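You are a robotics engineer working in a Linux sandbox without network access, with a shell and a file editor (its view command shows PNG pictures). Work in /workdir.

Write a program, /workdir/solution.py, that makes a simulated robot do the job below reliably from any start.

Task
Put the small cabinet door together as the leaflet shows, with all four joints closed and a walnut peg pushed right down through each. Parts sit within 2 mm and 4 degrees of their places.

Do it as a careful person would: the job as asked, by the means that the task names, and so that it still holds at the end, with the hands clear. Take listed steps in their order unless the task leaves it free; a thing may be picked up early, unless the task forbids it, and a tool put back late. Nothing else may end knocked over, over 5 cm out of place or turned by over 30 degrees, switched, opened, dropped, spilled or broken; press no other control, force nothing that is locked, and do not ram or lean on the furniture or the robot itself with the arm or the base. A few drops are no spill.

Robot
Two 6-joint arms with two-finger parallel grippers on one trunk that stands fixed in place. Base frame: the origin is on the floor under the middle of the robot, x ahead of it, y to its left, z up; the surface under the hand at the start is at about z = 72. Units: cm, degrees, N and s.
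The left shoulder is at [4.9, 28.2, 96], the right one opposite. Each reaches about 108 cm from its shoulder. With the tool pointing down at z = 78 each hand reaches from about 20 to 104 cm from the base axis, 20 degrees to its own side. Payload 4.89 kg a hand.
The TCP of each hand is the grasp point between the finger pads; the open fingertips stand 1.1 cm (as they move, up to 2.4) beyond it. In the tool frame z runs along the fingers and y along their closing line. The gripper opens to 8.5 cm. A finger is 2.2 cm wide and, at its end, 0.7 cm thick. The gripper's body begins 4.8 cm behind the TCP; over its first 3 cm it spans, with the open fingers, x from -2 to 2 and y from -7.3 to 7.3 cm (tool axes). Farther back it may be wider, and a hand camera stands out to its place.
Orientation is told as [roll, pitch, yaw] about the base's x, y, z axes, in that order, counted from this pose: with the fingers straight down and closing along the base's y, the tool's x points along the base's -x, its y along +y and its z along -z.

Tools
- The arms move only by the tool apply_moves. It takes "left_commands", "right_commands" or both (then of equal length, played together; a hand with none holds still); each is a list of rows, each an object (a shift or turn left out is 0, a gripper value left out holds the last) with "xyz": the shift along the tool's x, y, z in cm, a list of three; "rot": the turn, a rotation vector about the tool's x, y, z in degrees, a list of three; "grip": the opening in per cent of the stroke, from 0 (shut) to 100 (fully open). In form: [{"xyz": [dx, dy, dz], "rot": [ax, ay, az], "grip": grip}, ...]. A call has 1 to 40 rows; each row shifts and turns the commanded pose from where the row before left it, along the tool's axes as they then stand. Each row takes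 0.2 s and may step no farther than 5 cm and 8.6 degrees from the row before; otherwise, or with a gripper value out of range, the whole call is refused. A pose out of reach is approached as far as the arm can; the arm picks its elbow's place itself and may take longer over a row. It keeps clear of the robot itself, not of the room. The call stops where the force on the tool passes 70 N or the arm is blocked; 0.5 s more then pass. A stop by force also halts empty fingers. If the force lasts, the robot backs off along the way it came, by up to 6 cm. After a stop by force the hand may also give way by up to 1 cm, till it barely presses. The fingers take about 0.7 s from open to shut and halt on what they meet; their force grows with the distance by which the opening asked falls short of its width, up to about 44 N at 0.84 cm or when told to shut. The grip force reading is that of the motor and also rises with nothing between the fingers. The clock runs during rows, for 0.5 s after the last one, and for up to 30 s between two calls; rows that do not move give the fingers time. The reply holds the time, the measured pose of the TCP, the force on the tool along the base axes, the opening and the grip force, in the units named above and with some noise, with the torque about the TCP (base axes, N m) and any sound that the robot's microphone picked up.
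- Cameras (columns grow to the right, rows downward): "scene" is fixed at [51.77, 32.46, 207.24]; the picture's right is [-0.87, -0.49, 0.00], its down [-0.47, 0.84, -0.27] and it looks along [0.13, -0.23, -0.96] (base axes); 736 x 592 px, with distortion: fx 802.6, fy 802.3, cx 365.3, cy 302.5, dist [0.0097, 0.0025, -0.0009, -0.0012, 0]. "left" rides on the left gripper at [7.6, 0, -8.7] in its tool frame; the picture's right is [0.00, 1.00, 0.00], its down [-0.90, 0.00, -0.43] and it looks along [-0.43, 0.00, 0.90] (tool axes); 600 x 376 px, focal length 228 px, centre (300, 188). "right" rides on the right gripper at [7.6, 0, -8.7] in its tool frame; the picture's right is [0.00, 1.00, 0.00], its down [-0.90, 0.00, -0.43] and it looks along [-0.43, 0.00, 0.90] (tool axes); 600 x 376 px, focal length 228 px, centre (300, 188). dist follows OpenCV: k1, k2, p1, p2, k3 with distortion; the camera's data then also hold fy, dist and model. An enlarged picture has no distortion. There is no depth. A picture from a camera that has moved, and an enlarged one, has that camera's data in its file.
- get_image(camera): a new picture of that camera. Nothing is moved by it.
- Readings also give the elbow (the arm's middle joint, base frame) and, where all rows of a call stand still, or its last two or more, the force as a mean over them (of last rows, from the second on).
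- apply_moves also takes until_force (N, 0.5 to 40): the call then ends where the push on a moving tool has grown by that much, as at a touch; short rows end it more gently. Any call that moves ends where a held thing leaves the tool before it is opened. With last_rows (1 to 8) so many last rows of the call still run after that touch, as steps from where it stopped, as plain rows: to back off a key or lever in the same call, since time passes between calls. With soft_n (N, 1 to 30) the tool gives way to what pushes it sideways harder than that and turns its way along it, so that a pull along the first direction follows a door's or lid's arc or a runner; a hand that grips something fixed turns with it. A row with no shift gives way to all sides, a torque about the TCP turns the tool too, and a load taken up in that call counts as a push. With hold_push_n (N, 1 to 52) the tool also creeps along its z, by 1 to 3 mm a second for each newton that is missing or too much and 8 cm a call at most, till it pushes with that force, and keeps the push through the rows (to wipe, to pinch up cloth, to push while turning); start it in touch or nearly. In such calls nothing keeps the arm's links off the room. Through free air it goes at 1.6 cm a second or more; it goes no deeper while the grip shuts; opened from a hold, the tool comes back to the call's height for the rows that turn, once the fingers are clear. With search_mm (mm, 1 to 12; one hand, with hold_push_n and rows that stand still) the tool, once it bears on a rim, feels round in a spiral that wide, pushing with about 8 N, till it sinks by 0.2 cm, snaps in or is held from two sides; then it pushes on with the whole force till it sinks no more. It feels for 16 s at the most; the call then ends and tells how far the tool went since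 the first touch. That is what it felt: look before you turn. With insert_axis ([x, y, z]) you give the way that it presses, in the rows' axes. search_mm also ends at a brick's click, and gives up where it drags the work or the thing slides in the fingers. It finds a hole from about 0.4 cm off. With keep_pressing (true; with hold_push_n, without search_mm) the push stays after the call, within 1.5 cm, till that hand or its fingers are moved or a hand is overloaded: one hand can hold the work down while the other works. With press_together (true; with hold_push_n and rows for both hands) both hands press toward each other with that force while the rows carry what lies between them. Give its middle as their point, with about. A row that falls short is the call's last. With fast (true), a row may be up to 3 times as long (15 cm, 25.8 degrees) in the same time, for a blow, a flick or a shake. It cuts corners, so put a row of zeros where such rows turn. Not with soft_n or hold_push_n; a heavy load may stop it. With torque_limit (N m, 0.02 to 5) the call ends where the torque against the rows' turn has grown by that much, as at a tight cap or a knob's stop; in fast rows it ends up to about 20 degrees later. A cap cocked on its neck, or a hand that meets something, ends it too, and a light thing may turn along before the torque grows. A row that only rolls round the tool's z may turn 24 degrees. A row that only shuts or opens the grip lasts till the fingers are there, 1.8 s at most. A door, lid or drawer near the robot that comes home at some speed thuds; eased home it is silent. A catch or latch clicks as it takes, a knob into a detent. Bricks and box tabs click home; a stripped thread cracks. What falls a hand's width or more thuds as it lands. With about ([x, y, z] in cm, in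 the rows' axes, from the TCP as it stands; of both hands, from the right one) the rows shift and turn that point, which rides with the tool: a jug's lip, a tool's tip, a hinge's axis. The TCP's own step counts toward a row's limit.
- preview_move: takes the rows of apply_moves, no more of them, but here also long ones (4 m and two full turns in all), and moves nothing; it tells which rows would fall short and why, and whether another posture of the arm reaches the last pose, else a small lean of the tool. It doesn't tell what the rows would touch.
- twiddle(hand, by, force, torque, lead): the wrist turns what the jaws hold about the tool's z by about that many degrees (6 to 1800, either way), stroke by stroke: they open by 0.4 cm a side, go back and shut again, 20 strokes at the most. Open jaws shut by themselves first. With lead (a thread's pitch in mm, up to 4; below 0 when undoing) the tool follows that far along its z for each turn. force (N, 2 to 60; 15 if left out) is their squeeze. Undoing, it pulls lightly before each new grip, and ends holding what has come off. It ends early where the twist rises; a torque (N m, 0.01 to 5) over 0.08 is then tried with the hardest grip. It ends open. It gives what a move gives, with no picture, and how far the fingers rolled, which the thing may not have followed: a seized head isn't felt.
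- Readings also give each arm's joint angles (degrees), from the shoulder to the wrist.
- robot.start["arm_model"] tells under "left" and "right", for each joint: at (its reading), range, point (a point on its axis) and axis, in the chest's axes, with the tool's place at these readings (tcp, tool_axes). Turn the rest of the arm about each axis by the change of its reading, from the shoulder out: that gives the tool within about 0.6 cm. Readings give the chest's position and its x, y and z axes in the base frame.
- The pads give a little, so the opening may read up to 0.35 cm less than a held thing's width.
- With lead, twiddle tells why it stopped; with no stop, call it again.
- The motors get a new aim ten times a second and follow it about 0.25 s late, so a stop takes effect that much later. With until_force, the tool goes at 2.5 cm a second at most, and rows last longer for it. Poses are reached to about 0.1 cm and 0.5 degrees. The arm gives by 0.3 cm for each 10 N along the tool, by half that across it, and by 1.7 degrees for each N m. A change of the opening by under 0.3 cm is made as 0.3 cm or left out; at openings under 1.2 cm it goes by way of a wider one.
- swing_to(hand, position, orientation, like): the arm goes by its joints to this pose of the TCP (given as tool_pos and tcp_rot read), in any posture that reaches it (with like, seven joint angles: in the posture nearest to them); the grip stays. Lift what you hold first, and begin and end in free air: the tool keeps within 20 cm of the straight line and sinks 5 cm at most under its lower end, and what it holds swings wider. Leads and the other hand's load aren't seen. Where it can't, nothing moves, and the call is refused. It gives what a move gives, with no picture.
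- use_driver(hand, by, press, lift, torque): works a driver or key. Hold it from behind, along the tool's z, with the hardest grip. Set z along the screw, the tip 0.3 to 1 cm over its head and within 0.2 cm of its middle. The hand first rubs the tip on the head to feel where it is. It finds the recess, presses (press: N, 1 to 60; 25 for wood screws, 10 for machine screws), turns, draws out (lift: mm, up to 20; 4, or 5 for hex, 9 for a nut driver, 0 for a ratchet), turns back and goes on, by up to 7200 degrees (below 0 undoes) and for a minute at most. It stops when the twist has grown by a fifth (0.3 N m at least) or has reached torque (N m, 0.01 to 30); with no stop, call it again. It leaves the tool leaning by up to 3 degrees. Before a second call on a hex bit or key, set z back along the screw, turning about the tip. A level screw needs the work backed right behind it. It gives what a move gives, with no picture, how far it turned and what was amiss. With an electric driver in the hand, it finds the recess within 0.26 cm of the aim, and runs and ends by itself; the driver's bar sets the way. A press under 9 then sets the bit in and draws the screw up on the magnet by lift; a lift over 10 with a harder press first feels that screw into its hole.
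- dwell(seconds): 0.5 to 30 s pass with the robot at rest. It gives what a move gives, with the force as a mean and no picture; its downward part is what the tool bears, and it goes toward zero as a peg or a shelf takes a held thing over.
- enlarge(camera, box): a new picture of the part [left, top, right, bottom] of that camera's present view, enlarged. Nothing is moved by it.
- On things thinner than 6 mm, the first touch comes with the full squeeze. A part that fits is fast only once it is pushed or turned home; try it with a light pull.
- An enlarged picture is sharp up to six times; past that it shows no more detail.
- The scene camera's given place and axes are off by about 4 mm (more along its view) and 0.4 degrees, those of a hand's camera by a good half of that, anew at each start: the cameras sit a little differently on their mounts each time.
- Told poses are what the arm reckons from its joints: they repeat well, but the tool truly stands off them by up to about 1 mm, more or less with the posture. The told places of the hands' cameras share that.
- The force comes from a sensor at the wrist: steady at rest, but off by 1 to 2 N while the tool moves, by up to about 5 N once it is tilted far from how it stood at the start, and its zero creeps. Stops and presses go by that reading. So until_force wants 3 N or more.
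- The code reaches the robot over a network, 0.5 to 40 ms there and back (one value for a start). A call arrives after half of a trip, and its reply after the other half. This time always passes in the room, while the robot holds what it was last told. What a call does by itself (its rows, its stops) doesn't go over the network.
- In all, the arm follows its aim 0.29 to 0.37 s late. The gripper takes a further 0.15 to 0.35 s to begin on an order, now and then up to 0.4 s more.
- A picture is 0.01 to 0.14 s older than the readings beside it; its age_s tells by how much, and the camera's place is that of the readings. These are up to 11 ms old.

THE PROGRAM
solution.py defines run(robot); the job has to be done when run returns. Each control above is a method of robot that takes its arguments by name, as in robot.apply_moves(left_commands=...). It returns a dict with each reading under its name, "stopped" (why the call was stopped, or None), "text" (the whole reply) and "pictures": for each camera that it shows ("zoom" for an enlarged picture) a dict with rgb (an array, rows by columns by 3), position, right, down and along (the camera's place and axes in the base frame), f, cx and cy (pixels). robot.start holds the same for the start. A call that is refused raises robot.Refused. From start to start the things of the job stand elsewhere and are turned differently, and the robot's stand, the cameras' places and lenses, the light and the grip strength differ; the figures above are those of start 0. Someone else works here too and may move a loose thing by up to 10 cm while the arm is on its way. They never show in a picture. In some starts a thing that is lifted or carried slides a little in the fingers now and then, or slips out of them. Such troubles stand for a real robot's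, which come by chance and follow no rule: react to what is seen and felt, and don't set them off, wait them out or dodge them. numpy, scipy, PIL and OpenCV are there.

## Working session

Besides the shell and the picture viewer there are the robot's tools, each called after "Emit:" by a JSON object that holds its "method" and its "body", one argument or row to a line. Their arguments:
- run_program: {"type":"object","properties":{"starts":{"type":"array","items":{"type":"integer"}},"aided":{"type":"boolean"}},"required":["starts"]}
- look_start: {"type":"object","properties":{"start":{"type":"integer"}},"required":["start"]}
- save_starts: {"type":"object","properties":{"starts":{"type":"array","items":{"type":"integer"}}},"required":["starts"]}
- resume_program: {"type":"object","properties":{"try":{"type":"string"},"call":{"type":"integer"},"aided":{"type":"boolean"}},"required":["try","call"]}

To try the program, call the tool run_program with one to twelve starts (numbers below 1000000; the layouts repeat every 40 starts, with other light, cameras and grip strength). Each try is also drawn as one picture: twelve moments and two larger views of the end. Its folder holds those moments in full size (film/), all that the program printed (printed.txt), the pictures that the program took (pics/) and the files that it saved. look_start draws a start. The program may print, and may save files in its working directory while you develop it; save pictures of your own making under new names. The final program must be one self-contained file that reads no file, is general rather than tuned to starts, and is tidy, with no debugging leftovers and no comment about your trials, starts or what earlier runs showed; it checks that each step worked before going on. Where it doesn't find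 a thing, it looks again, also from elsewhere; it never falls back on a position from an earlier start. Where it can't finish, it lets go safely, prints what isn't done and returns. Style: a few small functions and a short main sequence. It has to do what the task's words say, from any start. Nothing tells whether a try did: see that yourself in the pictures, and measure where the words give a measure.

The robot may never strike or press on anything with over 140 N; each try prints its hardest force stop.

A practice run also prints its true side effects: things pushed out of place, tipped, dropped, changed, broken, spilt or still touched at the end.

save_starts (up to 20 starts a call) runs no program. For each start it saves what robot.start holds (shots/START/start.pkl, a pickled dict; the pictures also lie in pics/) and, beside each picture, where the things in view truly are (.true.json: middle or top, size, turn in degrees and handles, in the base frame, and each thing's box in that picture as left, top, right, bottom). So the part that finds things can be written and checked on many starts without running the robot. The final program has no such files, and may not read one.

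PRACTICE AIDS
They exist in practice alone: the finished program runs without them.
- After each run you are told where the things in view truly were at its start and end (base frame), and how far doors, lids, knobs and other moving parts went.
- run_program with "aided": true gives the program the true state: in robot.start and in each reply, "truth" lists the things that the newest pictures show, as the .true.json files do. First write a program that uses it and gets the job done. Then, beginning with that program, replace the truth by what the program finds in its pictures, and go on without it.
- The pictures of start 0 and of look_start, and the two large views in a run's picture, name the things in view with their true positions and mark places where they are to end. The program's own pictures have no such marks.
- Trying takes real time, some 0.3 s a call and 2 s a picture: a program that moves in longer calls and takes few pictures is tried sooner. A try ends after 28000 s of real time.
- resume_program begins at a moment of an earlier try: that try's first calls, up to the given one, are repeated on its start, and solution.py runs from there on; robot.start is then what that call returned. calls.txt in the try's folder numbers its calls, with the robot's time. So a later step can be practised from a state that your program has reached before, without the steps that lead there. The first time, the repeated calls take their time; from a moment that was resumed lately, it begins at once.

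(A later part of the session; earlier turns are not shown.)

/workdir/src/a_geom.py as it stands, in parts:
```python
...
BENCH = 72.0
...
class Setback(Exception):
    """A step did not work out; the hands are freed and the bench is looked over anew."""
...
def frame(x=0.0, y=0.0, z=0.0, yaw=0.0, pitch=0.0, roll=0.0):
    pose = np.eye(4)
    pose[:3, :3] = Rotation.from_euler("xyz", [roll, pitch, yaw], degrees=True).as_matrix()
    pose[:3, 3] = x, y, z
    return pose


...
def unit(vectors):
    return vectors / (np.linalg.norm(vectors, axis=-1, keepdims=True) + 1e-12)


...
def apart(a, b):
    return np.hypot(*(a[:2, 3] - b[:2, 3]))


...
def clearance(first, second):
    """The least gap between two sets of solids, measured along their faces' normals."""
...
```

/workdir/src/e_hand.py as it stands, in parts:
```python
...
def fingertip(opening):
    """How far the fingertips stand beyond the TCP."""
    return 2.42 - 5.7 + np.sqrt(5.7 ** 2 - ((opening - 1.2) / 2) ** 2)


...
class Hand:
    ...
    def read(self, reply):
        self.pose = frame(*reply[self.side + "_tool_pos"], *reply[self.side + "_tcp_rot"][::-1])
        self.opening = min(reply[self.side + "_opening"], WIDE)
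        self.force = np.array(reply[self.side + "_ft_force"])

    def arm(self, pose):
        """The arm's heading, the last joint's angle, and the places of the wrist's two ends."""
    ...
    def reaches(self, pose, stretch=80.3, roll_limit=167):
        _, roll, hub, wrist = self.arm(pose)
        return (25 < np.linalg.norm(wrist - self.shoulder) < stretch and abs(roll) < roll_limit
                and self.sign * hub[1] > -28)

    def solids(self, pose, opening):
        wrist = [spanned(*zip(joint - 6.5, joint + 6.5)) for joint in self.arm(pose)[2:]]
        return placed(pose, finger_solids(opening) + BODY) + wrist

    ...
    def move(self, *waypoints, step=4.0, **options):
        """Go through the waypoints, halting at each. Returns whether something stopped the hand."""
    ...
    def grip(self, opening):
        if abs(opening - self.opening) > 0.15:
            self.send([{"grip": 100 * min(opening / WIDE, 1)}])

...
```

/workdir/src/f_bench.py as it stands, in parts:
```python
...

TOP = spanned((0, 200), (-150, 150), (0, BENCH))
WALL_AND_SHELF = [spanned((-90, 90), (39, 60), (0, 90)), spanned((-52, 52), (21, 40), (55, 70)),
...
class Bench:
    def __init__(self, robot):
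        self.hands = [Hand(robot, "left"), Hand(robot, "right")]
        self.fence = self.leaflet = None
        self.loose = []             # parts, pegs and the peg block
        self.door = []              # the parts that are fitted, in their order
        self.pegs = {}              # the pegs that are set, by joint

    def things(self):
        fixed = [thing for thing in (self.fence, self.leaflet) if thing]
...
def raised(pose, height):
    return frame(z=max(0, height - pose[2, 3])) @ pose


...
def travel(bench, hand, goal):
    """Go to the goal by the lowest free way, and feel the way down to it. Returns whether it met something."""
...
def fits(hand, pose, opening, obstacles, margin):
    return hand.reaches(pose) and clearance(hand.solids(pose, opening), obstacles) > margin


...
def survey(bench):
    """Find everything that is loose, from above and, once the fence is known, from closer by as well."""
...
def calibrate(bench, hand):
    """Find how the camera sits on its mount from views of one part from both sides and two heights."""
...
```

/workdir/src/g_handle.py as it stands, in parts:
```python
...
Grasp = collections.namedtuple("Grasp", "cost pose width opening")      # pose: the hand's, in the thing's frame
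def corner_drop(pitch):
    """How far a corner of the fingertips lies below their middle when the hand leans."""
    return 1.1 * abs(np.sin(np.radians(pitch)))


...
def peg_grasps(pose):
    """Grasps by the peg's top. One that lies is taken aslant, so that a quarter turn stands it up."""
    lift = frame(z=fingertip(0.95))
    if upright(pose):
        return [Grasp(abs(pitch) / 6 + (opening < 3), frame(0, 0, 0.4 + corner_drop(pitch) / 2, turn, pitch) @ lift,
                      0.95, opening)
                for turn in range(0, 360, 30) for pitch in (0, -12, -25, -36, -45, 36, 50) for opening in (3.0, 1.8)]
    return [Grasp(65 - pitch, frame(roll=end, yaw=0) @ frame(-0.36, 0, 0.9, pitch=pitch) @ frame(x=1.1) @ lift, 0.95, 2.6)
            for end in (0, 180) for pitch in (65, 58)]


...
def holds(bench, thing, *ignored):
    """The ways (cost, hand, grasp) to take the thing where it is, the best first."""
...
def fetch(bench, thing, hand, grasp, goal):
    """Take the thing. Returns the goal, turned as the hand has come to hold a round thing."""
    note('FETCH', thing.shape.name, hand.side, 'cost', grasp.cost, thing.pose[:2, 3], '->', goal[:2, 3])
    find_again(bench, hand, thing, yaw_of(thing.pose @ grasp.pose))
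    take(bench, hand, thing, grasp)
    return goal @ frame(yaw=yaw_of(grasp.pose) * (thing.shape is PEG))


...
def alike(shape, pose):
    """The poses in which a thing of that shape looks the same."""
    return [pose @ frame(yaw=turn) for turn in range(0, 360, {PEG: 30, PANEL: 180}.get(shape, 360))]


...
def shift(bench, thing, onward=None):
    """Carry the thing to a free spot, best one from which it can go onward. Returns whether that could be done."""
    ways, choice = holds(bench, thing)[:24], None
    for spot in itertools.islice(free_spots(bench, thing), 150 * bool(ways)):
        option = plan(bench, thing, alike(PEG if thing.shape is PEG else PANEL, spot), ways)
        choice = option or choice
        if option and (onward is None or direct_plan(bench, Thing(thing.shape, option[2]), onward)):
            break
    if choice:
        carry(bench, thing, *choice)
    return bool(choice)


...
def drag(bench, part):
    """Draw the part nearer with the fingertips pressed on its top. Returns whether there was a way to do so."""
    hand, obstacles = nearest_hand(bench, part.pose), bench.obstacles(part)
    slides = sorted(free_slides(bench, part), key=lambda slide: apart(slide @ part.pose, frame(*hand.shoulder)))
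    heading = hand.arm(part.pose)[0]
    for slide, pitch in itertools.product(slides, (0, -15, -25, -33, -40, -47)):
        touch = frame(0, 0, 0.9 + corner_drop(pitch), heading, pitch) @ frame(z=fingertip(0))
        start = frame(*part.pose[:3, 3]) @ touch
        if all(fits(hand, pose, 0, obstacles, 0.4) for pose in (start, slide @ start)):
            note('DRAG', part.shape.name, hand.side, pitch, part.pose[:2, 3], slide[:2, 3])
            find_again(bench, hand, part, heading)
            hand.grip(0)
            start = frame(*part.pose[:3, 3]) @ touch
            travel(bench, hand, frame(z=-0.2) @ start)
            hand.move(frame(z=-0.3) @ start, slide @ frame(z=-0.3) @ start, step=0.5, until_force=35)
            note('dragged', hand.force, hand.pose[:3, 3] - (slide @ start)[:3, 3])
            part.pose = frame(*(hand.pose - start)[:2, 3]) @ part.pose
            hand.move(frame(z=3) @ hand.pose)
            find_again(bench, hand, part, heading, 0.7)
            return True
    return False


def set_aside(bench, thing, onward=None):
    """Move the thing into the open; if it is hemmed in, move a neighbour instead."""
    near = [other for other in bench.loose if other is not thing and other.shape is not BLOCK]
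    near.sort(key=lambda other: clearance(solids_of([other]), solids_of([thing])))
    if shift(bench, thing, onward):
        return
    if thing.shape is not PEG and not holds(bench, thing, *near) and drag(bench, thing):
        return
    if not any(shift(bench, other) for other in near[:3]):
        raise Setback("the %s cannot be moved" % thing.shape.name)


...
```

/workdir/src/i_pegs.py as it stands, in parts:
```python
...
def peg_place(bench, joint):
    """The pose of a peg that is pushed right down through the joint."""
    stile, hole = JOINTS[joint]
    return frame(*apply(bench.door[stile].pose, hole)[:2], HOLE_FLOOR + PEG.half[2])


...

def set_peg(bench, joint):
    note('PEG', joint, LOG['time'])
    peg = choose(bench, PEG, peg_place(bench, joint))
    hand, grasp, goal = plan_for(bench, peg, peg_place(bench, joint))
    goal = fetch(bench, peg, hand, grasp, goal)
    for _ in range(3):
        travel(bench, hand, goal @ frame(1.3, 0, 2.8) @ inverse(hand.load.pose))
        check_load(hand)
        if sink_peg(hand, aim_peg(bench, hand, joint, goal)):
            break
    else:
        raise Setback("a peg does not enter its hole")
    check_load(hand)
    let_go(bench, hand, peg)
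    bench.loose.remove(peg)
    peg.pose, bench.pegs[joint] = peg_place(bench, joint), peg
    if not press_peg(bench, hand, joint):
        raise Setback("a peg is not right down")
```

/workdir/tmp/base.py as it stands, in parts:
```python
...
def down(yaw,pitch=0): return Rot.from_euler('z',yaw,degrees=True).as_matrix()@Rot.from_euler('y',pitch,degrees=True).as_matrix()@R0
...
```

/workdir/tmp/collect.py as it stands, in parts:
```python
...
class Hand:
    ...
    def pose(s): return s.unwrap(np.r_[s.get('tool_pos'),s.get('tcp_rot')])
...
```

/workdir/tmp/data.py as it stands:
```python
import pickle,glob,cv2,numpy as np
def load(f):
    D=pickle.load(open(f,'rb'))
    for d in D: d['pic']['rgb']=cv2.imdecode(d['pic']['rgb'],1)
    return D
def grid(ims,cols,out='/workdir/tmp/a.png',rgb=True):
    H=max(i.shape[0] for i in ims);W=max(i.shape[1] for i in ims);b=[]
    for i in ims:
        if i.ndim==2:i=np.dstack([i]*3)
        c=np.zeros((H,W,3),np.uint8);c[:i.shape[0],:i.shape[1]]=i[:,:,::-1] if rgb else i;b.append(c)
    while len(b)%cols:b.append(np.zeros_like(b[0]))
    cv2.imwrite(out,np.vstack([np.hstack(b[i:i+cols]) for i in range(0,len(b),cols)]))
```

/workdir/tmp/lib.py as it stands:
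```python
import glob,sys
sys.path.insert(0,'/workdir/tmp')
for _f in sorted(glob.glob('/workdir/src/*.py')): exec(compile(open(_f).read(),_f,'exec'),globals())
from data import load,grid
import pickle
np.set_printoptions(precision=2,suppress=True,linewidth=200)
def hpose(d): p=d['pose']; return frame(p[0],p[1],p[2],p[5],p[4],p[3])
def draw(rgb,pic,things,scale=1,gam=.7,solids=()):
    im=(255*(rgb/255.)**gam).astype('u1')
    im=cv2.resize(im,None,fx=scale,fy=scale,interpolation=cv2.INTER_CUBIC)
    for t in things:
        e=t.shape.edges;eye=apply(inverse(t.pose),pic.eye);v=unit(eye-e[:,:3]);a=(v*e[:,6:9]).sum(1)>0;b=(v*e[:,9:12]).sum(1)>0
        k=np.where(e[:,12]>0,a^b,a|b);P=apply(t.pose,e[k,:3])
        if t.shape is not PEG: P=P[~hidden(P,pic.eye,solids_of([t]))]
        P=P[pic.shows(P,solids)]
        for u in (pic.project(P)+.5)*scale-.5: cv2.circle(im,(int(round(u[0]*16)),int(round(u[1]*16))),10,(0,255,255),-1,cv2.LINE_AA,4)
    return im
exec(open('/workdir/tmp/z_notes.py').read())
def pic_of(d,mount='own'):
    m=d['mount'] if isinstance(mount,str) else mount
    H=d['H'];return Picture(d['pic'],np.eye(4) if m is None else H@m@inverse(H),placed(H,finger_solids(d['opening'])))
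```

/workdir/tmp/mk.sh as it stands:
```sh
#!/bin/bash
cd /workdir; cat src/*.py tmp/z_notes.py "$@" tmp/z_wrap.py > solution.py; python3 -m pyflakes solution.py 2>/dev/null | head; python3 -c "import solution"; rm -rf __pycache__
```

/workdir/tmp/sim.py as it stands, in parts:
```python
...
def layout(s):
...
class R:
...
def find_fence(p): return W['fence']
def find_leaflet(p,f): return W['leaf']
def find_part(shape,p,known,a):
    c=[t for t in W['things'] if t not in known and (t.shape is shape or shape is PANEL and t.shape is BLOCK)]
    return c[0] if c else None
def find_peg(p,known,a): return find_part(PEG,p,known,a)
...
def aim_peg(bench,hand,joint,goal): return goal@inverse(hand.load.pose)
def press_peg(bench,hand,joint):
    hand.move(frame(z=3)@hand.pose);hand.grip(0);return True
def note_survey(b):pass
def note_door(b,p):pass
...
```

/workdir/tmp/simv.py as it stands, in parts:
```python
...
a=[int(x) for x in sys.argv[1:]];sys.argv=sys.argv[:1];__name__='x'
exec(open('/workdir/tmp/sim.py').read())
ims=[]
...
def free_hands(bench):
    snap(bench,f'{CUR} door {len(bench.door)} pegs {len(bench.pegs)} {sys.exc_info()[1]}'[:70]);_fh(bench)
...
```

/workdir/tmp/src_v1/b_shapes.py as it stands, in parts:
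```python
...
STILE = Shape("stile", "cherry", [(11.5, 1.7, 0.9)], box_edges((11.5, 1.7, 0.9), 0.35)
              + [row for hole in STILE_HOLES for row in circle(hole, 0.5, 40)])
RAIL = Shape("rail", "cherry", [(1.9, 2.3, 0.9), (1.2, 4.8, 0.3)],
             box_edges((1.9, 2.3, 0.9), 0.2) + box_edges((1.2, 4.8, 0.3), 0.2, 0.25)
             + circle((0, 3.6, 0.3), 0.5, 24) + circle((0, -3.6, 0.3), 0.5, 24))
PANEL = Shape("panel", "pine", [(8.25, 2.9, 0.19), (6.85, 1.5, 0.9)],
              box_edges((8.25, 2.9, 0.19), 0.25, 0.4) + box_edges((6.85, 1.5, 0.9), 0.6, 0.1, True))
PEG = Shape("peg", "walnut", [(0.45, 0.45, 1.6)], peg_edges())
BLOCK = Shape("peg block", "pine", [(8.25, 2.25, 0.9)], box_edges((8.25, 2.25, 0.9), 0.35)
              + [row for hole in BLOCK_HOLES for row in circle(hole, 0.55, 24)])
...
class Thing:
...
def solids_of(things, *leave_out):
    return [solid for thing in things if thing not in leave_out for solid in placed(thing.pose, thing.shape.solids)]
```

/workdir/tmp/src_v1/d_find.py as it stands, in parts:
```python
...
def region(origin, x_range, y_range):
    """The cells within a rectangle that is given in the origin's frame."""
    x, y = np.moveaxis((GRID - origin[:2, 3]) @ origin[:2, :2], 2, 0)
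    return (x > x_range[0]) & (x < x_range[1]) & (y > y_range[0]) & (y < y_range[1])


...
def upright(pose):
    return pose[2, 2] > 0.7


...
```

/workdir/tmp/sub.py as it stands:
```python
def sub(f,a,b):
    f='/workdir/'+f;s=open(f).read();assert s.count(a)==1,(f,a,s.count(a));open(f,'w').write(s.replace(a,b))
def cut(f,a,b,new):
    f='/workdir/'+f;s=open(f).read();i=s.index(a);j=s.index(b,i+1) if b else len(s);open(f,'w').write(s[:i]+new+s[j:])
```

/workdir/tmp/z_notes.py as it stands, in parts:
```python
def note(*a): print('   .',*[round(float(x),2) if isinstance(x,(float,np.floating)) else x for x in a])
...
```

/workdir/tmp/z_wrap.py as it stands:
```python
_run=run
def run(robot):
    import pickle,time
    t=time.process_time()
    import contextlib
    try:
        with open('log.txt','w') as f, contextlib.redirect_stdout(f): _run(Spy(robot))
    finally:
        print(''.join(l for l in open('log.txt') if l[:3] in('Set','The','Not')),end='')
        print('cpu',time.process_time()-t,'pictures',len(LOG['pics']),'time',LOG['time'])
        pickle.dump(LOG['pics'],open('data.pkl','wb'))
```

View /workdir/tmp/a.png

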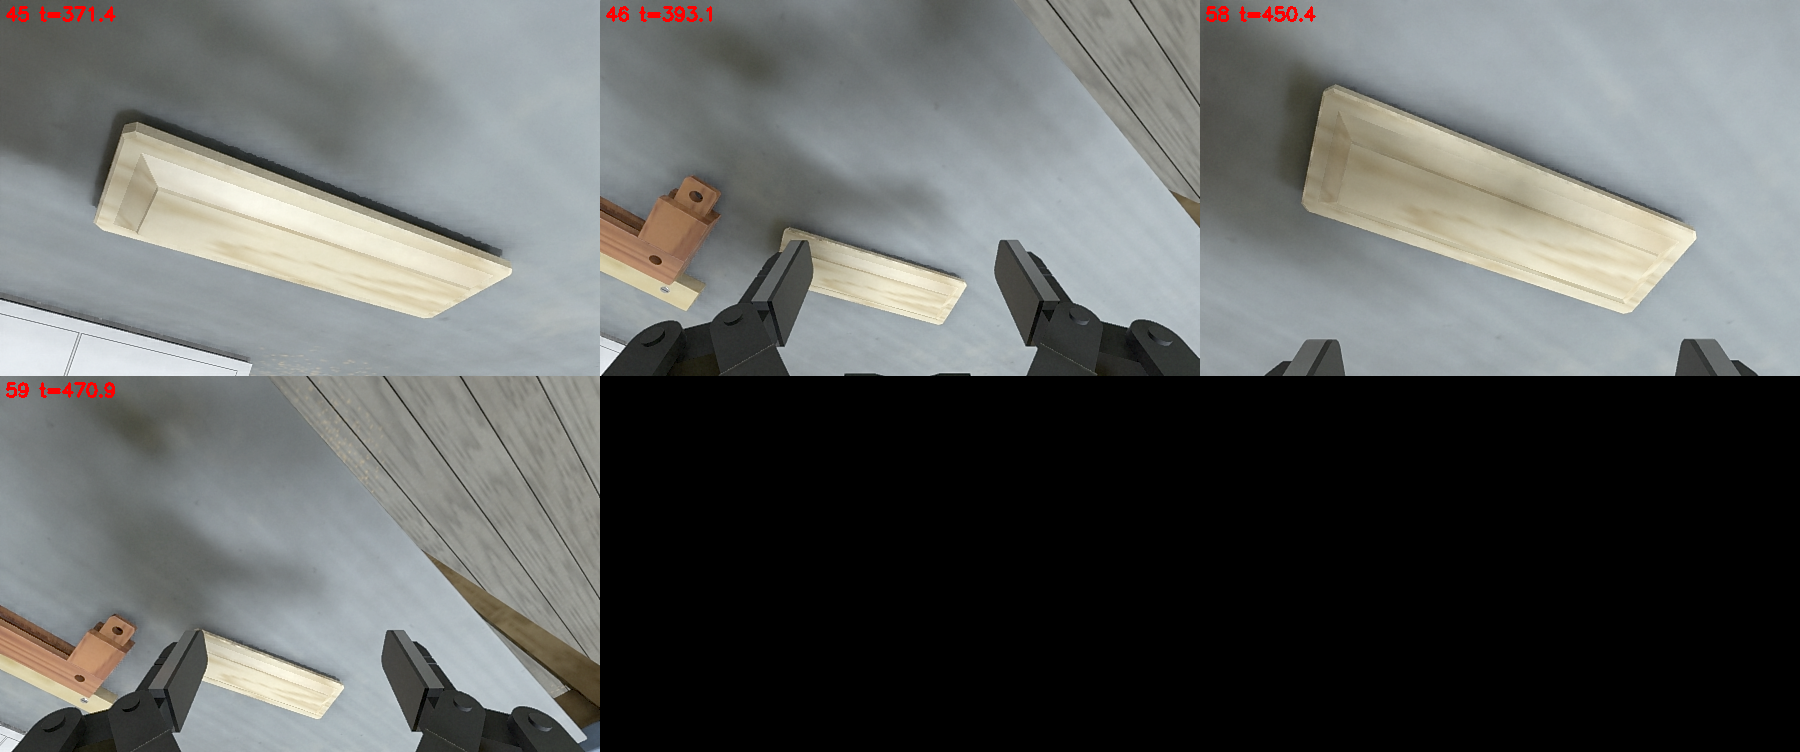

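```bash
cd /workdir; cat > tmp/e.py <<'E'
from sub import *
sub('src/g_handle.py',"""    for slide, pitch in itertools.product(slides, (0, -15, -25, -33, -40, -47)):
        touch = frame(0, 0, 0.9 + corner_drop(pitch), heading, pitch) @ frame(z=fingertip(0))
""","""    for slide, pitch in itertools.product(slides, (-15, -25, -33, -40, -47)):
        touch = frame(*-0.7 * unit(slide[:2, 3]), 0.9, heading, pitch) @ frame(1.1, 0, fingertip(0))
""")
sub('src/g_handle.py',"hand.move(frame(z=-0.3) @ start, slide @ frame(z=-0.3) @ start,","hand.move(frame(z=-0.35) @ start, slide @ frame(z=-0.35) @ start,")
sub('src/g_handle.py',"""    return [Grasp(65 - pitch, frame(roll=end, yaw=0) @ frame(-0.36, 0, 0.9, pitch=pitch) @ frame(x=1.1) @ lift, 0.95, 2.6)
""","""    return [Grasp((65 - pitch) / 6, frame(roll=end) @ frame(-0.42, 0, 0.9, pitch=pitch) @ frame(x=1.1) @ lift, 0.95, 2.6)
""")
sub('src/g_handle.py','''    return [pose @ frame(yaw=turn) for turn in range(0, 360, {PEG: 30, PANEL: 180}.get(shape, 360))]
''','''    if shape is PEG:
        return [pose @ frame(yaw=turn, roll=end) for turn in range(0, 360, 30) for end in (0, 180)]
    return [pose, pose @ frame(yaw=180)] if shape is PANEL else [pose]
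''')
sub('src/g_handle.py',"Thing(thing.shape, option[2]), onward)","Thing(thing.shape, spot), onward)")
cut('src/i_pegs.py','def press_peg','def set_peg','''def press_peg(bench, joint):
    """Press on the peg's top with shut fingers, and feel that it is right down."""
    top = frame(z=PEG.half[2]) @ peg_place(bench, joint)
    obstacles = bench.obstacles(bench.pegs[joint])
    for pitch, hand in itertools.product((0, -12, -25), sorted(bench.hands, key=lambda h: apart(h.pose, top))):
        touch = top @ frame(yaw=hand.arm(top)[0], pitch=pitch) @ frame(z=fingertip(0))
        if fits(hand, touch, 0, obstacles, 0.5):
            break
    else:
        raise Setback("the fingers cannot get at a peg")
    travel(bench, hand, frame(z=2) @ touch)
    hand.grip(0)
    for force in (18, 40):
        hand.move(frame(z=-force / 18) @ touch, step=0.12, until_force=force)
        height = hand.pose[2, 3] - touch[2, 3]
        note('pressed', pitch, height, hand.force)
        if height < 0.2:
            break
    hand.move(frame(z=2) @ touch)
    if height < -0.5:
        del bench.pegs[joint]
    if not -0.5 < height < 0.3:
        raise Setback("a peg is not right down in its hole")
    bench.pressed.add(joint)


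''')
sub('src/i_pegs.py','''    if not press_peg(bench, hand, joint):
        raise Setback("a peg is not right down")
''','')
sub('src/j_main.py','''            set_peg(bench, joint)
''','''            set_peg(bench, joint)
        if joint not in bench.pressed:
            press_peg(bench, joint)
''')
sub('src/f_bench.py','''        self.pegs = {}              # the pegs that are set, by joint
''','''        self.pegs = {}              # the pegs that are set, by joint
        self.pressed = set()        # the joints whose pegs were felt to be right down
''')
sub('tmp/sim.py','''def press_peg(bench,hand,joint):
    hand.move(frame(z=3)@hand.pose);hand.grip(0);return True
''','''_pp=press_peg
def press_peg(bench,joint):
    try:_pp(bench,joint)
    except Setback as e:
        if 'right down' not in str(e): raise
    bench.pegs[joint]=[t for t in W['things'] if t.shape is PEG and apart(t.pose,peg_place(bench,joint))<.5][0];bench.pressed.add(joint)
''')
E
python3 tmp/e.py; tmp/mk.sh; cat > tmp/t7.py <<'E'
exec(open('/workdir/tmp/lib.py').read())
def surveys(D):
    out=[];cur=[]
    for i,d in enumerate(D):
        if abs(d['pic']['f']-325.7)<1.5: cur.append(i)
        else:
            if len(cur)>=6: out.append(cur)
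            cur=[]
    return out
def truths(D,I):
    T={}
    for i in I:
        for o in D[i]['truth'] or []: T[(o['name'],tuple(o['centre']))]=o
    return list(T.values())
if __name__=='__main__':
  for r in sys.argv[1:]:
    D=load(f'runs/{r}/data.pkl');I=surveys(D)[0];P=[pic_of(D[i]) for i in I];T=truths(D,I)
    print('==',r,I)
    with contextlib.redirect_stdout(None):
        fence=find_fence(P);known=[fence,find_leaflet(P,fence)];allowed=region(fence.pose,(-59,59),(-34,34))
        for sh in (STILE,RAIL,RAIL,PANEL,STILE,PANEL):
            t=find_part(sh,P,known,allowed);known+=[t] if t else []
    for k in range(6):
        t=find_peg(P,known,allowed)
        if t: known.append(t);print('        ',t.pose[:3,3],min(np.linalg.norm(t.pose[:3,3]-o['centre']) for o in T if 'walnut' in o['name']).round(2))
        else: break
E
python3 tmp/t7.py 016_start22 016_start0 016_start26 016_start9 014_start1 014_start5 014_start13
```

```text
== 016_start22 [16, 17, 18, 19, 20, 21, 22, 23, 24, 25]
   . peg 0.78 0.02 0.3 0.83
         [ 69.96 -24.42  73.6 ] 0.06
   . peg 0.74 0.02 0.3 0.82
         [ 74.88 -25.94  73.6 ] 0.09
   . peg 0.74 0.02 0.26 0.81
         [ 78.26 -22.61  73.6 ] 0.11
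   . peg 0.62 0.02 0.17 0.67
         [70.27 -1.92 73.6 ] 0.18
   . peg 0.15 0.02 0.13 0.4
== 016_start0 [16, 17, 18, 19, 20, 21, 22, 23, 24, 25]
   . peg 0.74 0.01 0.27 0.82
         [69.86 -7.51 73.6 ] 0.1
   . peg 0.69 0.01 0.27 0.84
         [68.09 -1.93 73.6 ] 0.07
   . peg 0.68 0.01 0.27 0.85
         [62.26 -3.66 73.6 ] 0.06
   . peg 0.66 0.01 0.27 0.78
         [58.73 -7.72 73.6 ] 0.1
   . peg 0.04 0.01 0.27 0.66
== 016_start26 [16, 17, 18, 19, 20, 21, 22, 23, 24, 25]
   . peg 0.9 0.0 0.47 0.81
         [95.71 -9.58 73.6 ] 0.12
   . peg 0.84 0.0 0.47 0.75
         [ 91.16 -20.5   73.6 ] 0.06
   . peg 0.83 0.0 0.47 0.88
         [106.05 -16.64  73.6 ] 0.08
   . peg 0.7 0.0 0.34 0.73
         [ 92.26 -15.81  73.6 ] 0.1
   . peg 0.01 0.0 0.07 0.69
== 016_start9 [16, 17, 18, 19, 20, 21, 22, 23, 24, 25]
   . peg 0.86 0.0 0.37 0.92
         [ 71.98 -43.78  73.6 ] 0.12
   . peg 0.82 0.0 0.37 0.9
         [ 92.59 -29.42  73.6 ] 0.03
   . peg 0.77 0.0 0.32 0.86
         [ 80.3  -24.13  73.6 ] 0.07
   . peg 0.77 0.0 0.32 0.89
         [ 95.74 -28.35  73.6 ] 0.08
   . peg 0.04 0.0 0.15 0.95
== 014_start1 [16, 17, 18, 19, 20, 21, 22, 23, 24, 25]
   . peg 0.83 0.0 0.37 0.81
         [ 91.24 -21.35  73.6 ] 0.17
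   . peg 0.83 0.0 0.37 0.83
         [82.5  -3.51 73.6 ] 0.1
   . peg 0.79 0.0 0.37 0.74
         [ 86.01 -22.68  73.6 ] 0.09
   . peg 0.78 0.0 0.37 0.66
         [ 87.39 -31.22  73.6 ] 0.12
   . peg 0.01 0.0 0.07 0.83
== 014_start5 [16, 17, 18, 19, 20, 21, 22, 23, 24, 25]
   . peg 0.9 0.84 0.35 0.91
         [ 80.17 -33.69  73.6 ] 0.13
   . peg 0.86 0.84 0.34 0.88
         [ 73.52 -40.43  73.6 ] 0.18
   . peg 0.83 0.84 0.27 0.66
         [ 74.01 -25.87  74.4 ] 0.2
   . peg 0.83 0.0 0.27 0.69
         [ 77.29 -15.24  73.6 ] 0.07
   . peg 0.06 0.0 0.16 0.61
== 014_start13 [16, 17, 18, 19, 20, 21, 22, 23, 24, 25]
   . peg 0.89 0.0 0.4 0.87
         [ 70.06 -40.44  73.6 ] 0.15
   . peg 0.85 0.0 0.4 0.9
         [ 81.34 -35.48  73.6 ] 0.19
   . peg 0.85 0.0 0.35 0.87
         [ 88.89 -24.08  73.6 ] 0.12
   . peg 0.74 0.0 0.32 0.87
         [ 87.92 -15.15  73.6 ] 0.13
   . peg 0.04 0.0 0.15 0.51
```

```bash
cd /workdir; cat > tmp/x_lie.py <<'E'
def run(robot):
    b=Bench(robot);survey(b)
    for h in b.hands: calibrate(b,h)
    survey(b)
    r=np.random.default_rng(1)
    for k,p in enumerate([t for t in b.loose if t.shape is PEG]):
        try:
            c,h,g=holds(b,p)[0];fetch(b,p,h,g,np.eye(4))
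            up=frame(z=2+k)@h.pose
            h.move(up@frame(pitch=-14,roll=r.uniform(-10,10)));h.grip(3);h.load=None;h.move(raised(h.pose,85))
        except Setback as e: print('Setback',e);free_hands(b)
    for k in range(7):
        try:
            survey(b)
            L=[t for t in b.loose if t.shape is PEG and not upright(t.pose)]
            print('The lying',len(L),'of',sum(t.shape is PEG for t in b.loose))
            if not L: break
            for t in L: set_aside(b,t)
        except Setback as e: print('Setback',e);free_hands(b)
    for h in b.hands: travel(b,h,h.rest)
E
tmp/mk.sh tmp/x_lie.py
```

```text
(no output)
```

Emit:
{"method": "run_program", "body": {
  "starts": [13,7],
  "aided": true
}}

```text
start 13: the program ran to its end; ended at 701 s after 360 calls; force stops 0; side effects: none; picture: runs/017_start13/film.png
truly, at the start (base frame, cm): door stile middle [78.1, 2.3, 72.9], turned -90.0 degrees; door rail middle [69.0, 6.9, 72.9], turned -27.0 degrees; door rail middle [64.0, 35.2, 72.9], turned -23.0 degrees; raised panel middle [80.2, 21.1, 72.9], turned 170.0 degrees; door stile middle [65.1, -24.1, 72.9], turned 108.0 degrees; walnut peg middle [87.8, -15.1, 73.6], turned -94.0 degrees; walnut peg middle [88.8, -24.0, 73.6], turned -10.0 degrees; walnut peg middle [81.3, -35.3, 73.6], turned 179.0 degrees; walnut peg middle [70.1, -40.3, 73.6], turned 111.0 degrees; peg block middle [76.0, -28.0, 72.9], turned -90.0 degrees
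truly, at the end (base frame, cm): door stile middle [54.6, 2.9, 72.9], turned -90.0 degrees; door rail middle [66.0, 26.0, 72.9], turned -90.0 degrees; door rail middle [64.0, 35.2, 72.9], turned -23.0 degrees; raised panel middle [78.8, 32.9, 72.9], turned 171.0 degrees; door stile middle [54.7, -27.1, 72.9], turned 108.0 degrees; walnut peg middle [89.7, -10.3, 72.5], turned 162.0 degrees; walnut peg middle [91.7, -26.1, 72.5], turned 54.0 degrees; walnut peg middle [81.7, -32.5, 72.5], turned -173.0 degrees; walnut peg middle [69.1, -38.6, 72.5], turned 47.0 degrees; peg block middle [76.0, -28.0, 72.9], turned -90.0 degrees
The lying 4 of 4
The lying 4 of 4
Setback the peg cannot be moved
The lying 4 of 4
Setback the peg cannot be moved
The lying 4 of 4
Setback the peg cannot be moved
The lying 4 of 4
Setback the peg cannot be moved
The lying 4 of 4
Setback the peg cannot be moved
The lying 4 of 4
Setback the fingers missed the rail
cpu 100.08164073 pictures 113 time 700.7

start 7: the program ran to its end; ended at 944 s after 519 calls; force stops 0; side effects: none; picture: runs/017_start7/film.png
truly, at the start (base frame, cm): door stile middle [69.7, 6.7, 72.9], turned -41.0 degrees; door rail middle [61.5, 24.6, 72.9], turned 88.0 degrees; door rail middle [61.4, 33.8, 72.9], turned 57.0 degrees; raised panel middle [74.4, 30.5, 72.9], turned 79.0 degrees; door stile middle [67.1, -24.5, 72.9], turned -109.0 degrees; walnut peg middle [91.3, -9.1, 73.6], turned -22.0 degrees; walnut peg middle [86.9, -17.2, 73.6], turned -110.0 degrees; walnut peg middle [94.5, -15.0, 73.6], turned 34.0 degrees; walnut peg middle [88.9, -30.9, 73.6], turned -43.0 degrees; peg block middle [81.0, -23.0, 72.9], turned -90.0 degrees
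truly, at the end (base frame, cm): door stile middle [83.7, 41.0, 72.9], turned -44.0 degrees; door rail middle [61.5, 24.6, 72.9], turned 88.0 degrees; door rail middle [61.4, 33.8, 72.9], turned 57.0 degrees; raised panel middle [74.4, 30.5, 72.9], turned 79.0 degrees; door stile middle [59.5, -27.9, 72.9], turned -109.0 degrees; walnut peg middle [71.5, -31.0, 73.6], turned 14.0 degrees; walnut peg middle [85.9, -19.4, 72.5], turned 126.0 degrees; walnut peg middle [95.9, -12.9, 72.5], turned 152.0 degrees; walnut peg middle [87.7, -31.3, 72.5], turned -81.0 degrees
The lying 3 of 4
The lying 3 of 4
The lying 3 of 4
Setback the fingers met something on the way to the stile
The lying 3 of 4
The lying 3 of 4
The lying 3 of 4
The lying 3 of 4
cpu 105.431453272 pictures 139 time 944.2
```

```bash
cd /workdir; grep -E "peg|Setback" runs/017_start13/log.txt | sed -n 20,60p | cut -c1-120; cat > tmp/t8.py <<'E'
import sys
sys.argv=sys.argv[:1];__name__='x'
exec(open('/workdir/tmp/sim.py').read())
f,l,th=layout(13);b=Bench(R(13));b.fence,b.leaflet=f,l;b.loose=th
p=[t for t in th if t.shape is PEG][0];p.pose=frame(89.7,-10.3,72.475,30,-90)
h=b.hands[1]
for g in peg_grasps(p.pose):
    H=p.pose@g.pose
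    print(H[:3,3],h.reaches(H),[round(clearance([s],[TOP]),2) for s in h.solids(H,2.6)])
for yaw in range(0,360,30):
    H=frame(66,-35,73.6,yaw)@peg_grasps(p.pose)[0].pose
    print(yaw,h.reaches(H),np.round(h.arm(H)[:2]),h.arm(H)[3],[round(clearance([s],[TOP]),2) for s in h.solids(H,1.5)])
E
python3 tmp/t8.py | sed 's/np.float64//g'
```

```text
      peg [ 87.95 -15.14  73.6 ] 0 [ 0.15 -0.04  0.   -0.  ]
   . FETCH peg right cost 0.0 [ 70.02 -40.43] -> [0. 0.]
   . track peg 0.86 [0.03 0.09 0.  ]
   . there peg [1. 1. 1.]
   . took peg 0.92
   . FETCH peg right cost 0.0 [ 81.31 -35.48] -> [0. 0.]
   . track peg 0.88 [-0.04  0.09  0.  ]
   . there peg [1. 1. 1.]
   . took peg 0.95
   . FETCH peg right cost 0.0 [ 88.88 -24.11] -> [0. 0.]
   . track peg 0.91 [-0.12  0.08  0.  ]
   . there peg [1. 1. 1.]
   . took peg 0.92
   . FETCH peg right cost 0.0 [ 87.95 -15.14] -> [0. 0.]
   . track peg 0.9 [-0.16  0.02  0.  ]
   . there peg [1. 1. 1.]
   . took peg 0.95
   . peg block 0.79 0.85
   . peg 0.39 0.0 0.87 0.81
   . peg 0.39 0.0 0.87 0.94
   . peg 0.39 0.0 0.86 0.88
   . peg 0.39 0.0 0.67 0.94
      peg block [ 75.96 -28.08  72.9 ] 90 [-0.04 -0.08  0.   -0.21]
      peg [ 91.75 -26.22  72.47] 159 [ 0.05 -0.12 -0.03 -0.  ]
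      peg [ 81.67 -32.55  72.47] 63 [-0.03 -0.05 -0.03  0.  ]
      peg [ 89.79 -10.41  72.47] 72 [ 0.09 -0.11 -0.03  0.  ]
      peg [ 69.03 -38.65  72.47] 162 [-0.07 -0.05 -0.03 -0.  ]
   . peg block 0.8 0.85
   . peg 0.36 0.0 0.87 0.89
   . peg 0.36 0.0 0.87 0.91
   . peg 0.36 0.0 0.87 0.8
   . peg 0.36 0.0 0.69 0.91
      peg block [ 75.95 -28.09  72.9 ] 90 [-0.05 -0.09  0.   -0.24]
      peg [ 89.8  -10.39  72.47] 72 [ 0.1  -0.09 -0.03  0.  ]
      peg [ 81.67 -32.56  72.47] 63 [-0.03 -0.06 -0.03  0.  ]
      peg [ 91.75 -26.22  72.47] 159 [ 0.05 -0.12 -0.03 -0.  ]
      peg [ 69.01 -38.64  72.47] 159 [-0.09 -0.04 -0.03 -0.  ]
Setback the peg cannot be moved
   . peg block 0.8 0.85
   . peg 0.39 0.0 0.87 0.9
   . peg 0.39 0.0 0.87 0.84
[ 88.9  -10.76  74.71] True [(0.09), (0.64), (3.11), (0.09), (0.64), (3.11), (6.22), (8.81), (6.49), (12.59), (18.14), (14.14)]
[ 88.62 -10.92  74.69] True [(0.09), (0.6), (2.8), (0.09), (0.6), (2.8), (5.7), (7.88), (4.95), (11.33), (16.71), (11.68)]
[90.5  -9.84 74.71] False [(0.09), (0.64), (3.11), (0.09), (0.64), (3.11), (6.22), (8.81), (6.49), (12.59), (18.14), (22.24)]
[90.78 -9.68 74.69] False [(0.09), (0.6), (2.8), (0.09), (0.6), (2.8), (5.7), (7.88), (4.95), (11.33), (16.71), (21.87)]
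0 True [-4.  2.] [ 84.92 -48.04  93.81] [(0.51), (0.76), (1.35), (0.51), (0.76), (1.35), (2.74), (1.13), (9.6), (3.94), (6.25), (15.31)]
30 True [ 4. 12.] [ 83.27 -36.6   93.63] [(0.51), (0.76), (1.35), (0.51), (0.76), (1.35), (2.74), (1.13), (9.6), (3.94), (6.25), (15.13)]
60 True [11. 26.] [ 75.02 -28.34  92.91] [(0.51), (0.76), (1.35), (0.51), (0.76), (1.35), (2.74), (1.13), (9.6), (3.94), (6.25), (14.41)]
90 True [16. 56.] [ 61.43 -26.09  89.85] [(0.51), (0.76), (1.35), (0.51), (0.76), (1.35), (2.74), (1.13), (9.6), (3.94), (6.25), (11.35)]
120 True [ 16. 120.] [ 49.11 -29.43  80.21] [(0.51), (0.76), (1.35), (0.51), (0.76), (1.35), (2.74), (1.13), (9.6), (3.94), (6.25), (1.71)]
150 True [  8. 162.] [ 41.91 -36.9   76.15] [(0.51), (0.76), (1.35), (0.51), (0.76), (1.35), (2.74), (1.13), (9.6), (3.94), (6.25), (-2.35)]
180 False [ -10. -176.] [ 35.18 -47.4   75.72] [(0.51), (0.76), (1.35), (0.51), (0.76), (1.35), (2.74), (1.13), (9.6), (3.94), (6.25), (-2.78)]
210 True [ -27. -147.] [ 33.12 -56.    77.18] [(0.51), (0.76), (1.35), (0.51), (0.76), (1.35), (2.74), (1.13), (9.6), (3.94), (6.25), (-1.32)]
240 True [-32. -86.] [ 38.38 -62.07  85.42] [(0.51), (0.76), (1.35), (0.51), (0.76), (1.35), (2.74), (1.13), (9.6), (3.94), (6.25), (6.92)]
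270 True [-28. -38.] [ 53.47 -67.63  91.89] [(0.51), (0.76), (1.35), (0.51), (0.76), (1.35), (2.74), (1.13), (9.6), (3.94), (6.25), (13.39)]
300 True [-21. -19.] [ 68.42 -66.53  93.34] [(0.51), (0.76), (1.35), (0.51), (0.76), (1.35), (2.74), (1.13), (9.6), (3.94), (6.25), (14.84)]
330 True [-13.  -7.] [ 79.63 -59.14  93.74] [(0.51), (0.76), (1.35), (0.51), (0.76), (1.35), (2.74), (1.13), (9.6), (3.94), (6.25), (15.24)]
```

```bash
cd /workdir; cat > tmp/e.py <<'E'
from sub import *
sub('src/f_bench.py',"(0, BENCH))","(0, BENCH - 0.2))      # a little low, since fingertips may all but touch it")
sub('src/g_handle.py',"""    near = [other for other in bench.loose if other is not thing and other.shape is not BLOCK]
    near.sort(key=lambda other: clearance(solids_of([other]), solids_of([thing])))
""","""    gaps = {other: clearance(solids_of([other]), solids_of([thing])) for other in bench.loose}
    near = [other for other in sorted(gaps, key=gaps.get) if other is not thing and other.shape is not BLOCK and gaps[other] < 8]
""")
sub('src/g_handle.py',"for other in near[:3]","for other in near")
E
python3 tmp/e.py; tmp/mk.sh tmp/x_lie.py
```

```text
(no output)
```

Emit:
{"method": "run_program", "body": {
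  "starts": [13,7],
  "aided": true
}}

```text
start 13: the program ran to its end; ended at 384 s after 190 calls; force stops 0; side effects: none; picture: runs/018_start13/film.png
truly, at the start (base frame, cm): door stile middle [78.1, 2.3, 72.9], turned -90.0 degrees; door rail middle [69.0, 6.9, 72.9], turned -27.0 degrees; door rail middle [64.0, 35.2, 72.9], turned -23.0 degrees; raised panel middle [80.2, 21.1, 72.9], turned 170.0 degrees; door stile middle [65.1, -24.1, 72.9], turned 108.0 degrees; walnut peg middle [87.8, -15.1, 73.6], turned -94.0 degrees; walnut peg middle [88.8, -24.0, 73.6], turned -10.0 degrees; walnut peg middle [81.3, -35.3, 73.6], turned 179.0 degrees; walnut peg middle [70.1, -40.3, 73.6], turned 111.0 degrees; peg block middle [76.0, -28.0, 72.9], turned -90.0 degrees
truly, at the end (base frame, cm): 
The lying 3 of 4
The lying 0 of 4
cpu 44.647867088 pictures 56 time 383.7

start 7: the program ran to its end; ended at 645 s after 329 calls; force stops 0; side effects: none; picture: runs/018_start7/film.png
truly, at the start (base frame, cm): door stile middle [69.7, 6.7, 72.9], turned -41.0 degrees; door rail middle [61.5, 24.6, 72.9], turned 88.0 degrees; door rail middle [61.4, 33.8, 72.9], turned 57.0 degrees; raised panel middle [74.4, 30.5, 72.9], turned 79.0 degrees; door stile middle [67.1, -24.5, 72.9], turned -109.0 degrees; walnut peg middle [91.3, -9.1, 73.6], turned -22.0 degrees; walnut peg middle [86.9, -17.2, 73.6], turned -110.0 degrees; walnut peg middle [94.5, -15.0, 73.6], turned 34.0 degrees; walnut peg middle [88.9, -30.9, 73.6], turned -43.0 degrees; peg block middle [81.0, -23.0, 72.9], turned -90.0 degrees
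truly, at the end (base frame, cm): 
The lying 4 of 4
Setback the peg cannot be moved
The lying 2 of 4
Setback the peg cannot be moved
The lying 1 of 4
Setback the peg cannot be moved
The lying 1 of 4
Setback the peg cannot be moved
The lying 1 of 4
Setback the peg cannot be moved
The lying 1 of 4
Setback the peg cannot be moved
The lying 1 of 4
Setback the peg cannot be moved
cpu 104.360339228 pictures 108 time 645.1
```

```bash
cd /workdir; for s in 13 7; do grep -E "FETCH|took|held|STOP|REACH|TEXT|      peg \[|Setback|lying" runs/018_start$s/log.txt | tail -n +17 | head -48 | cut -c1-150; done
```

```text
      peg [ 89.73 -23.47  73.6 ] 0 [ 0.13 -0.17  0.    0.  ]
      peg [ 88.75 -11.85  72.47] 72 [ 0.05 -0.15 -0.03  0.  ]
      peg [ 71.64 -38.11  72.47] 72 [ 0.04 -0.01 -0.03  0.  ]
      peg [ 83.64 -38.52  72.47] 117 [-0.06 -0.12 -0.03  0.  ]
The lying 3 of 4
   . FETCH peg right cost 0.0 [ 88.75 -11.85] -> [ 78.64 -42.  ]
   . took peg 0.95
   . held peg 0.65 [ 0.16 -0.07  0.04] [-0.01 -0.02 -0.  ] 41
   . held peg 0.8 [ 0.25 -0.07 -0.43] [-0.03  7.06 -0.  ] 41
   . FETCH peg right cost 0.0 [ 71.64 -38.11] -> [ 72.64 -42.  ]
   . took peg 0.92
   . held peg 0.58 [ 0.1  -0.09  0.04] [ 0.02  0.01 -0.  ] 43
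   . held peg 0.67 [ 0.   -0.09  0.18] [ 0.05  0.26 -0.01] 43
   . FETCH peg right cost 0.0 [ 83.64 -38.52] -> [ 66.64 -42.  ]
   . took peg 0.92
   . held peg 0.76 [ 0.09 -0.07  0.04] [0.02 0.01 0.  ] 45
   . held peg 0.79 [-0.01 -0.06  0.19] [ 0.05 -0.27  0.  ] 45
      peg [ 78.75 -42.51  73.6 ] 0 [ 0.15 -0.51 -1.4   0.  ]
      peg [ 72.62 -41.97  73.6 ] 0 [ 1.02 -3.87  1.1   0.  ]
      peg [ 89.71 -23.48  73.6 ] 0 [ 0.11 -0.18  0.    0.  ]
      peg [ 66.62 -41.91  73.6 ] 0 [-4.98 -3.81  1.1   0.  ]
The lying 0 of 4
      peg [ 97.03 -10.3   72.47] 63 [-0.07  0.1  -0.03 -0.  ]
      peg [ 94.26 -10.74  72.47] 162 [-0.04  0.06 -0.03 -0.  ]
      peg [ 87.32 -30.68  72.47] 0 [-0.08  0.02 -0.03 -0.  ]
      peg [ 85.26 -17.57  72.47] 27 [-0.04  0.03 -0.03 -0.  ]
The lying 4 of 4
   . FETCH peg right cost 0.0 [ 94.26 -10.74] -> [ 74.52 -21.96]
   . took peg 0.92
   . held peg 0.73 [ 0.07 -0.04  0.02] [ 0.03 -0.01 -0.  ] 41
   . held peg 0.65 [ 0.27 -0.04 -0.61] [ 0.03 -6.57  0.  ] 41
   . FETCH peg right cost 0.0 [ 74.47 -22.02] -> [ 74.51 -27.96]
   . took peg 0.92
   . held peg 0.61 [-0.04 -0.03  0.  ] [-0.02  0.04  0.  ] 43
   . held peg 0.43 [ 0.17 -0.01 -0.28] [-0.07  3.19  0.  ] 43
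   . FETCH peg right cost 0.0 [ 87.32 -30.68] -> [ 83.49 -36.98]
   . took peg 0.92
   . held peg 0.63 [-0.02 -0.02  0.01] [ 0.03  0.02 -0.  ] 45
   . held peg 0.69 [ 0.9  -0.06 -0.74] [ 0.05 13.5  -0.  ] 45
Setback the peg cannot be moved
      peg [ 83.48 -36.97  73.6 ] 0 [-3.92 -6.27  1.1  -0.  ]
      peg [ 97.04 -10.29  72.47] 63 [-0.06  0.11 -0.03 -0.  ]
      peg [ 74.54 -27.96  73.6 ] 0 [ 0.04  0.04 -1.5  -0.  ]
      peg [ 85.28 -17.56  72.47] 34 [-0.02  0.04 -0.03 -0.  ]
The lying 2 of 4
   . FETCH peg right cost 1.17 [ 97.04 -10.29] -> [ 74.51 -21.96]
   . took peg 0.92
   . held peg 0.46 [ 0.12 -0.03  0.01] [-0.01 -0.01  0.  ] 57
   . held peg 0.68 [ 0.12 -0.02 -0.43] [-0.06  8.22 -0.  ] 57
Setback the peg cannot be moved
      peg [ 83.45 -36.97  73.6 ] 0 
      peg [ 74.51 -27.96  73.6 ] 0 
      peg [ 74.45 -21.55  73.6 ] 0 
      peg [ 85.25 -17.57  72.47] 34 
The lying 1 of 4
Setback the peg cannot be moved
      peg [ 83.47 -36.98  73.6 ] 0 
      peg [ 74.52 -27.96  73.6 ] 0 
      peg [ 74.45 -21.55  73.6 ] 0 
      peg [ 85.26 -17.55  72.47] 34 
The lying 1 of 4
Setback the peg cannot be moved
      peg [ 83.47 -36.99  73.6 ] 0 
      peg [ 74.52 -27.96  73.6 ] 0 
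      peg [ 74.45 -21.54  73.6 ] 0 
      peg [ 85.26 -17.56  72.47] 27 
The lying 1 of 4
Setback the peg cannot be moved
      peg [ 83.45 -36.97  73.6 ] 0 
      peg [ 74.44 -21.54  73.6 ] 0 
```

View /workdir/runs/018_start13/film.png

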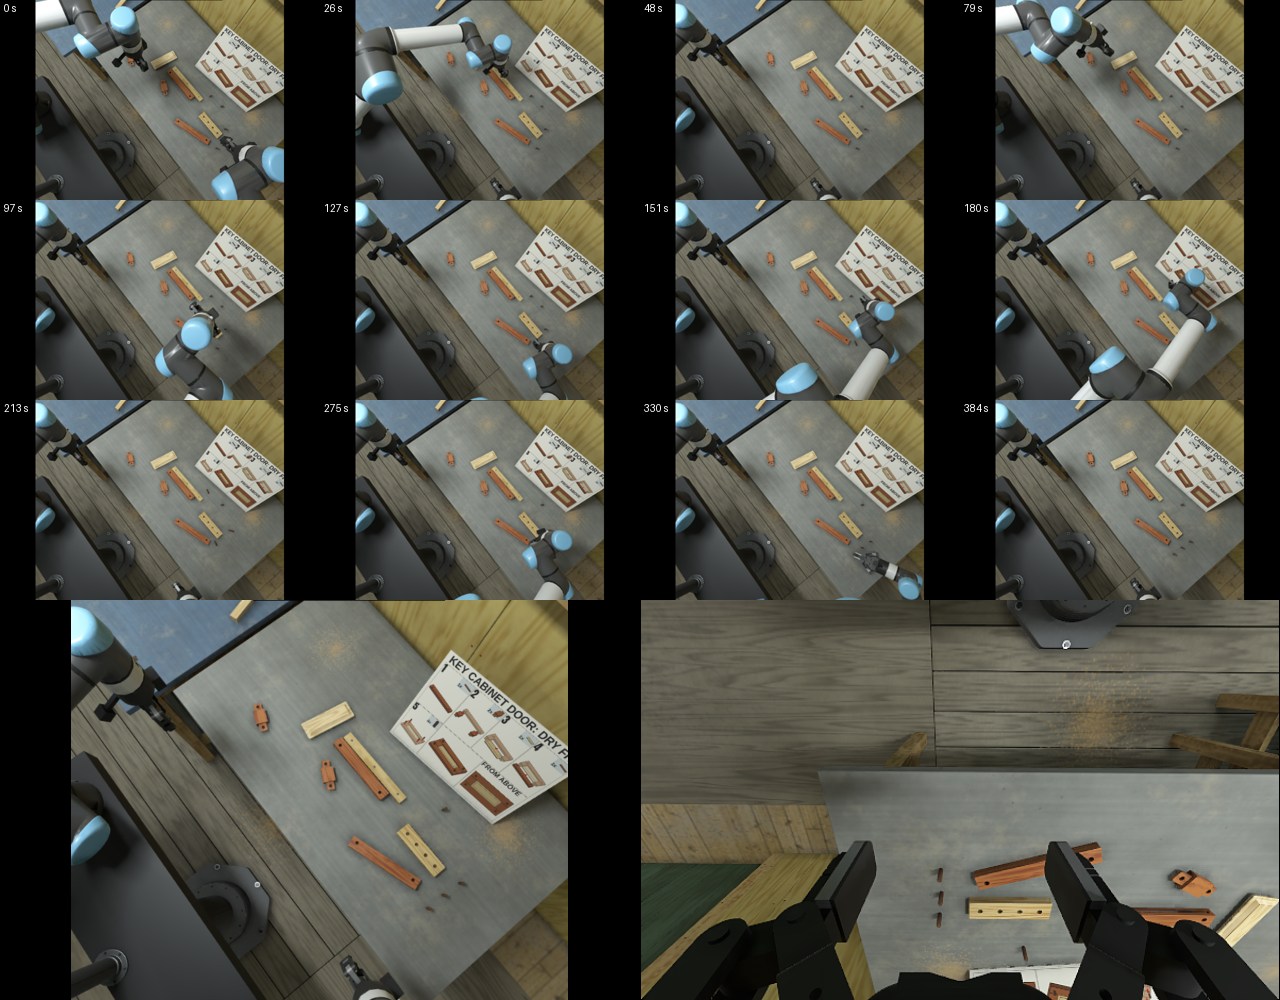

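```bash
cd /workdir; python3 - <<'E'
import sys;sys.path.insert(0,'tmp')
from lib import *
ims=[]
for r,I in (('018_start13',(41,43)),('018_start7',(43,45,57)),('016_start22',(80,82)),('016_start26',(51,53,81)),('016_start9',(83,85))):
    D=load(f'runs/{r}/data.pkl')
    for i in I:
        im=(255*(D[i]['pic']['rgb']/255.)**.6).astype('u1').copy();cv2.putText(im,f"{r} {i} f={D[i]['pic']['f']:.0f}",(5,20),0,.6,(255,0,0),2);ims.append(im)
grid(ims,3)
E
```

```text
(no output)
```

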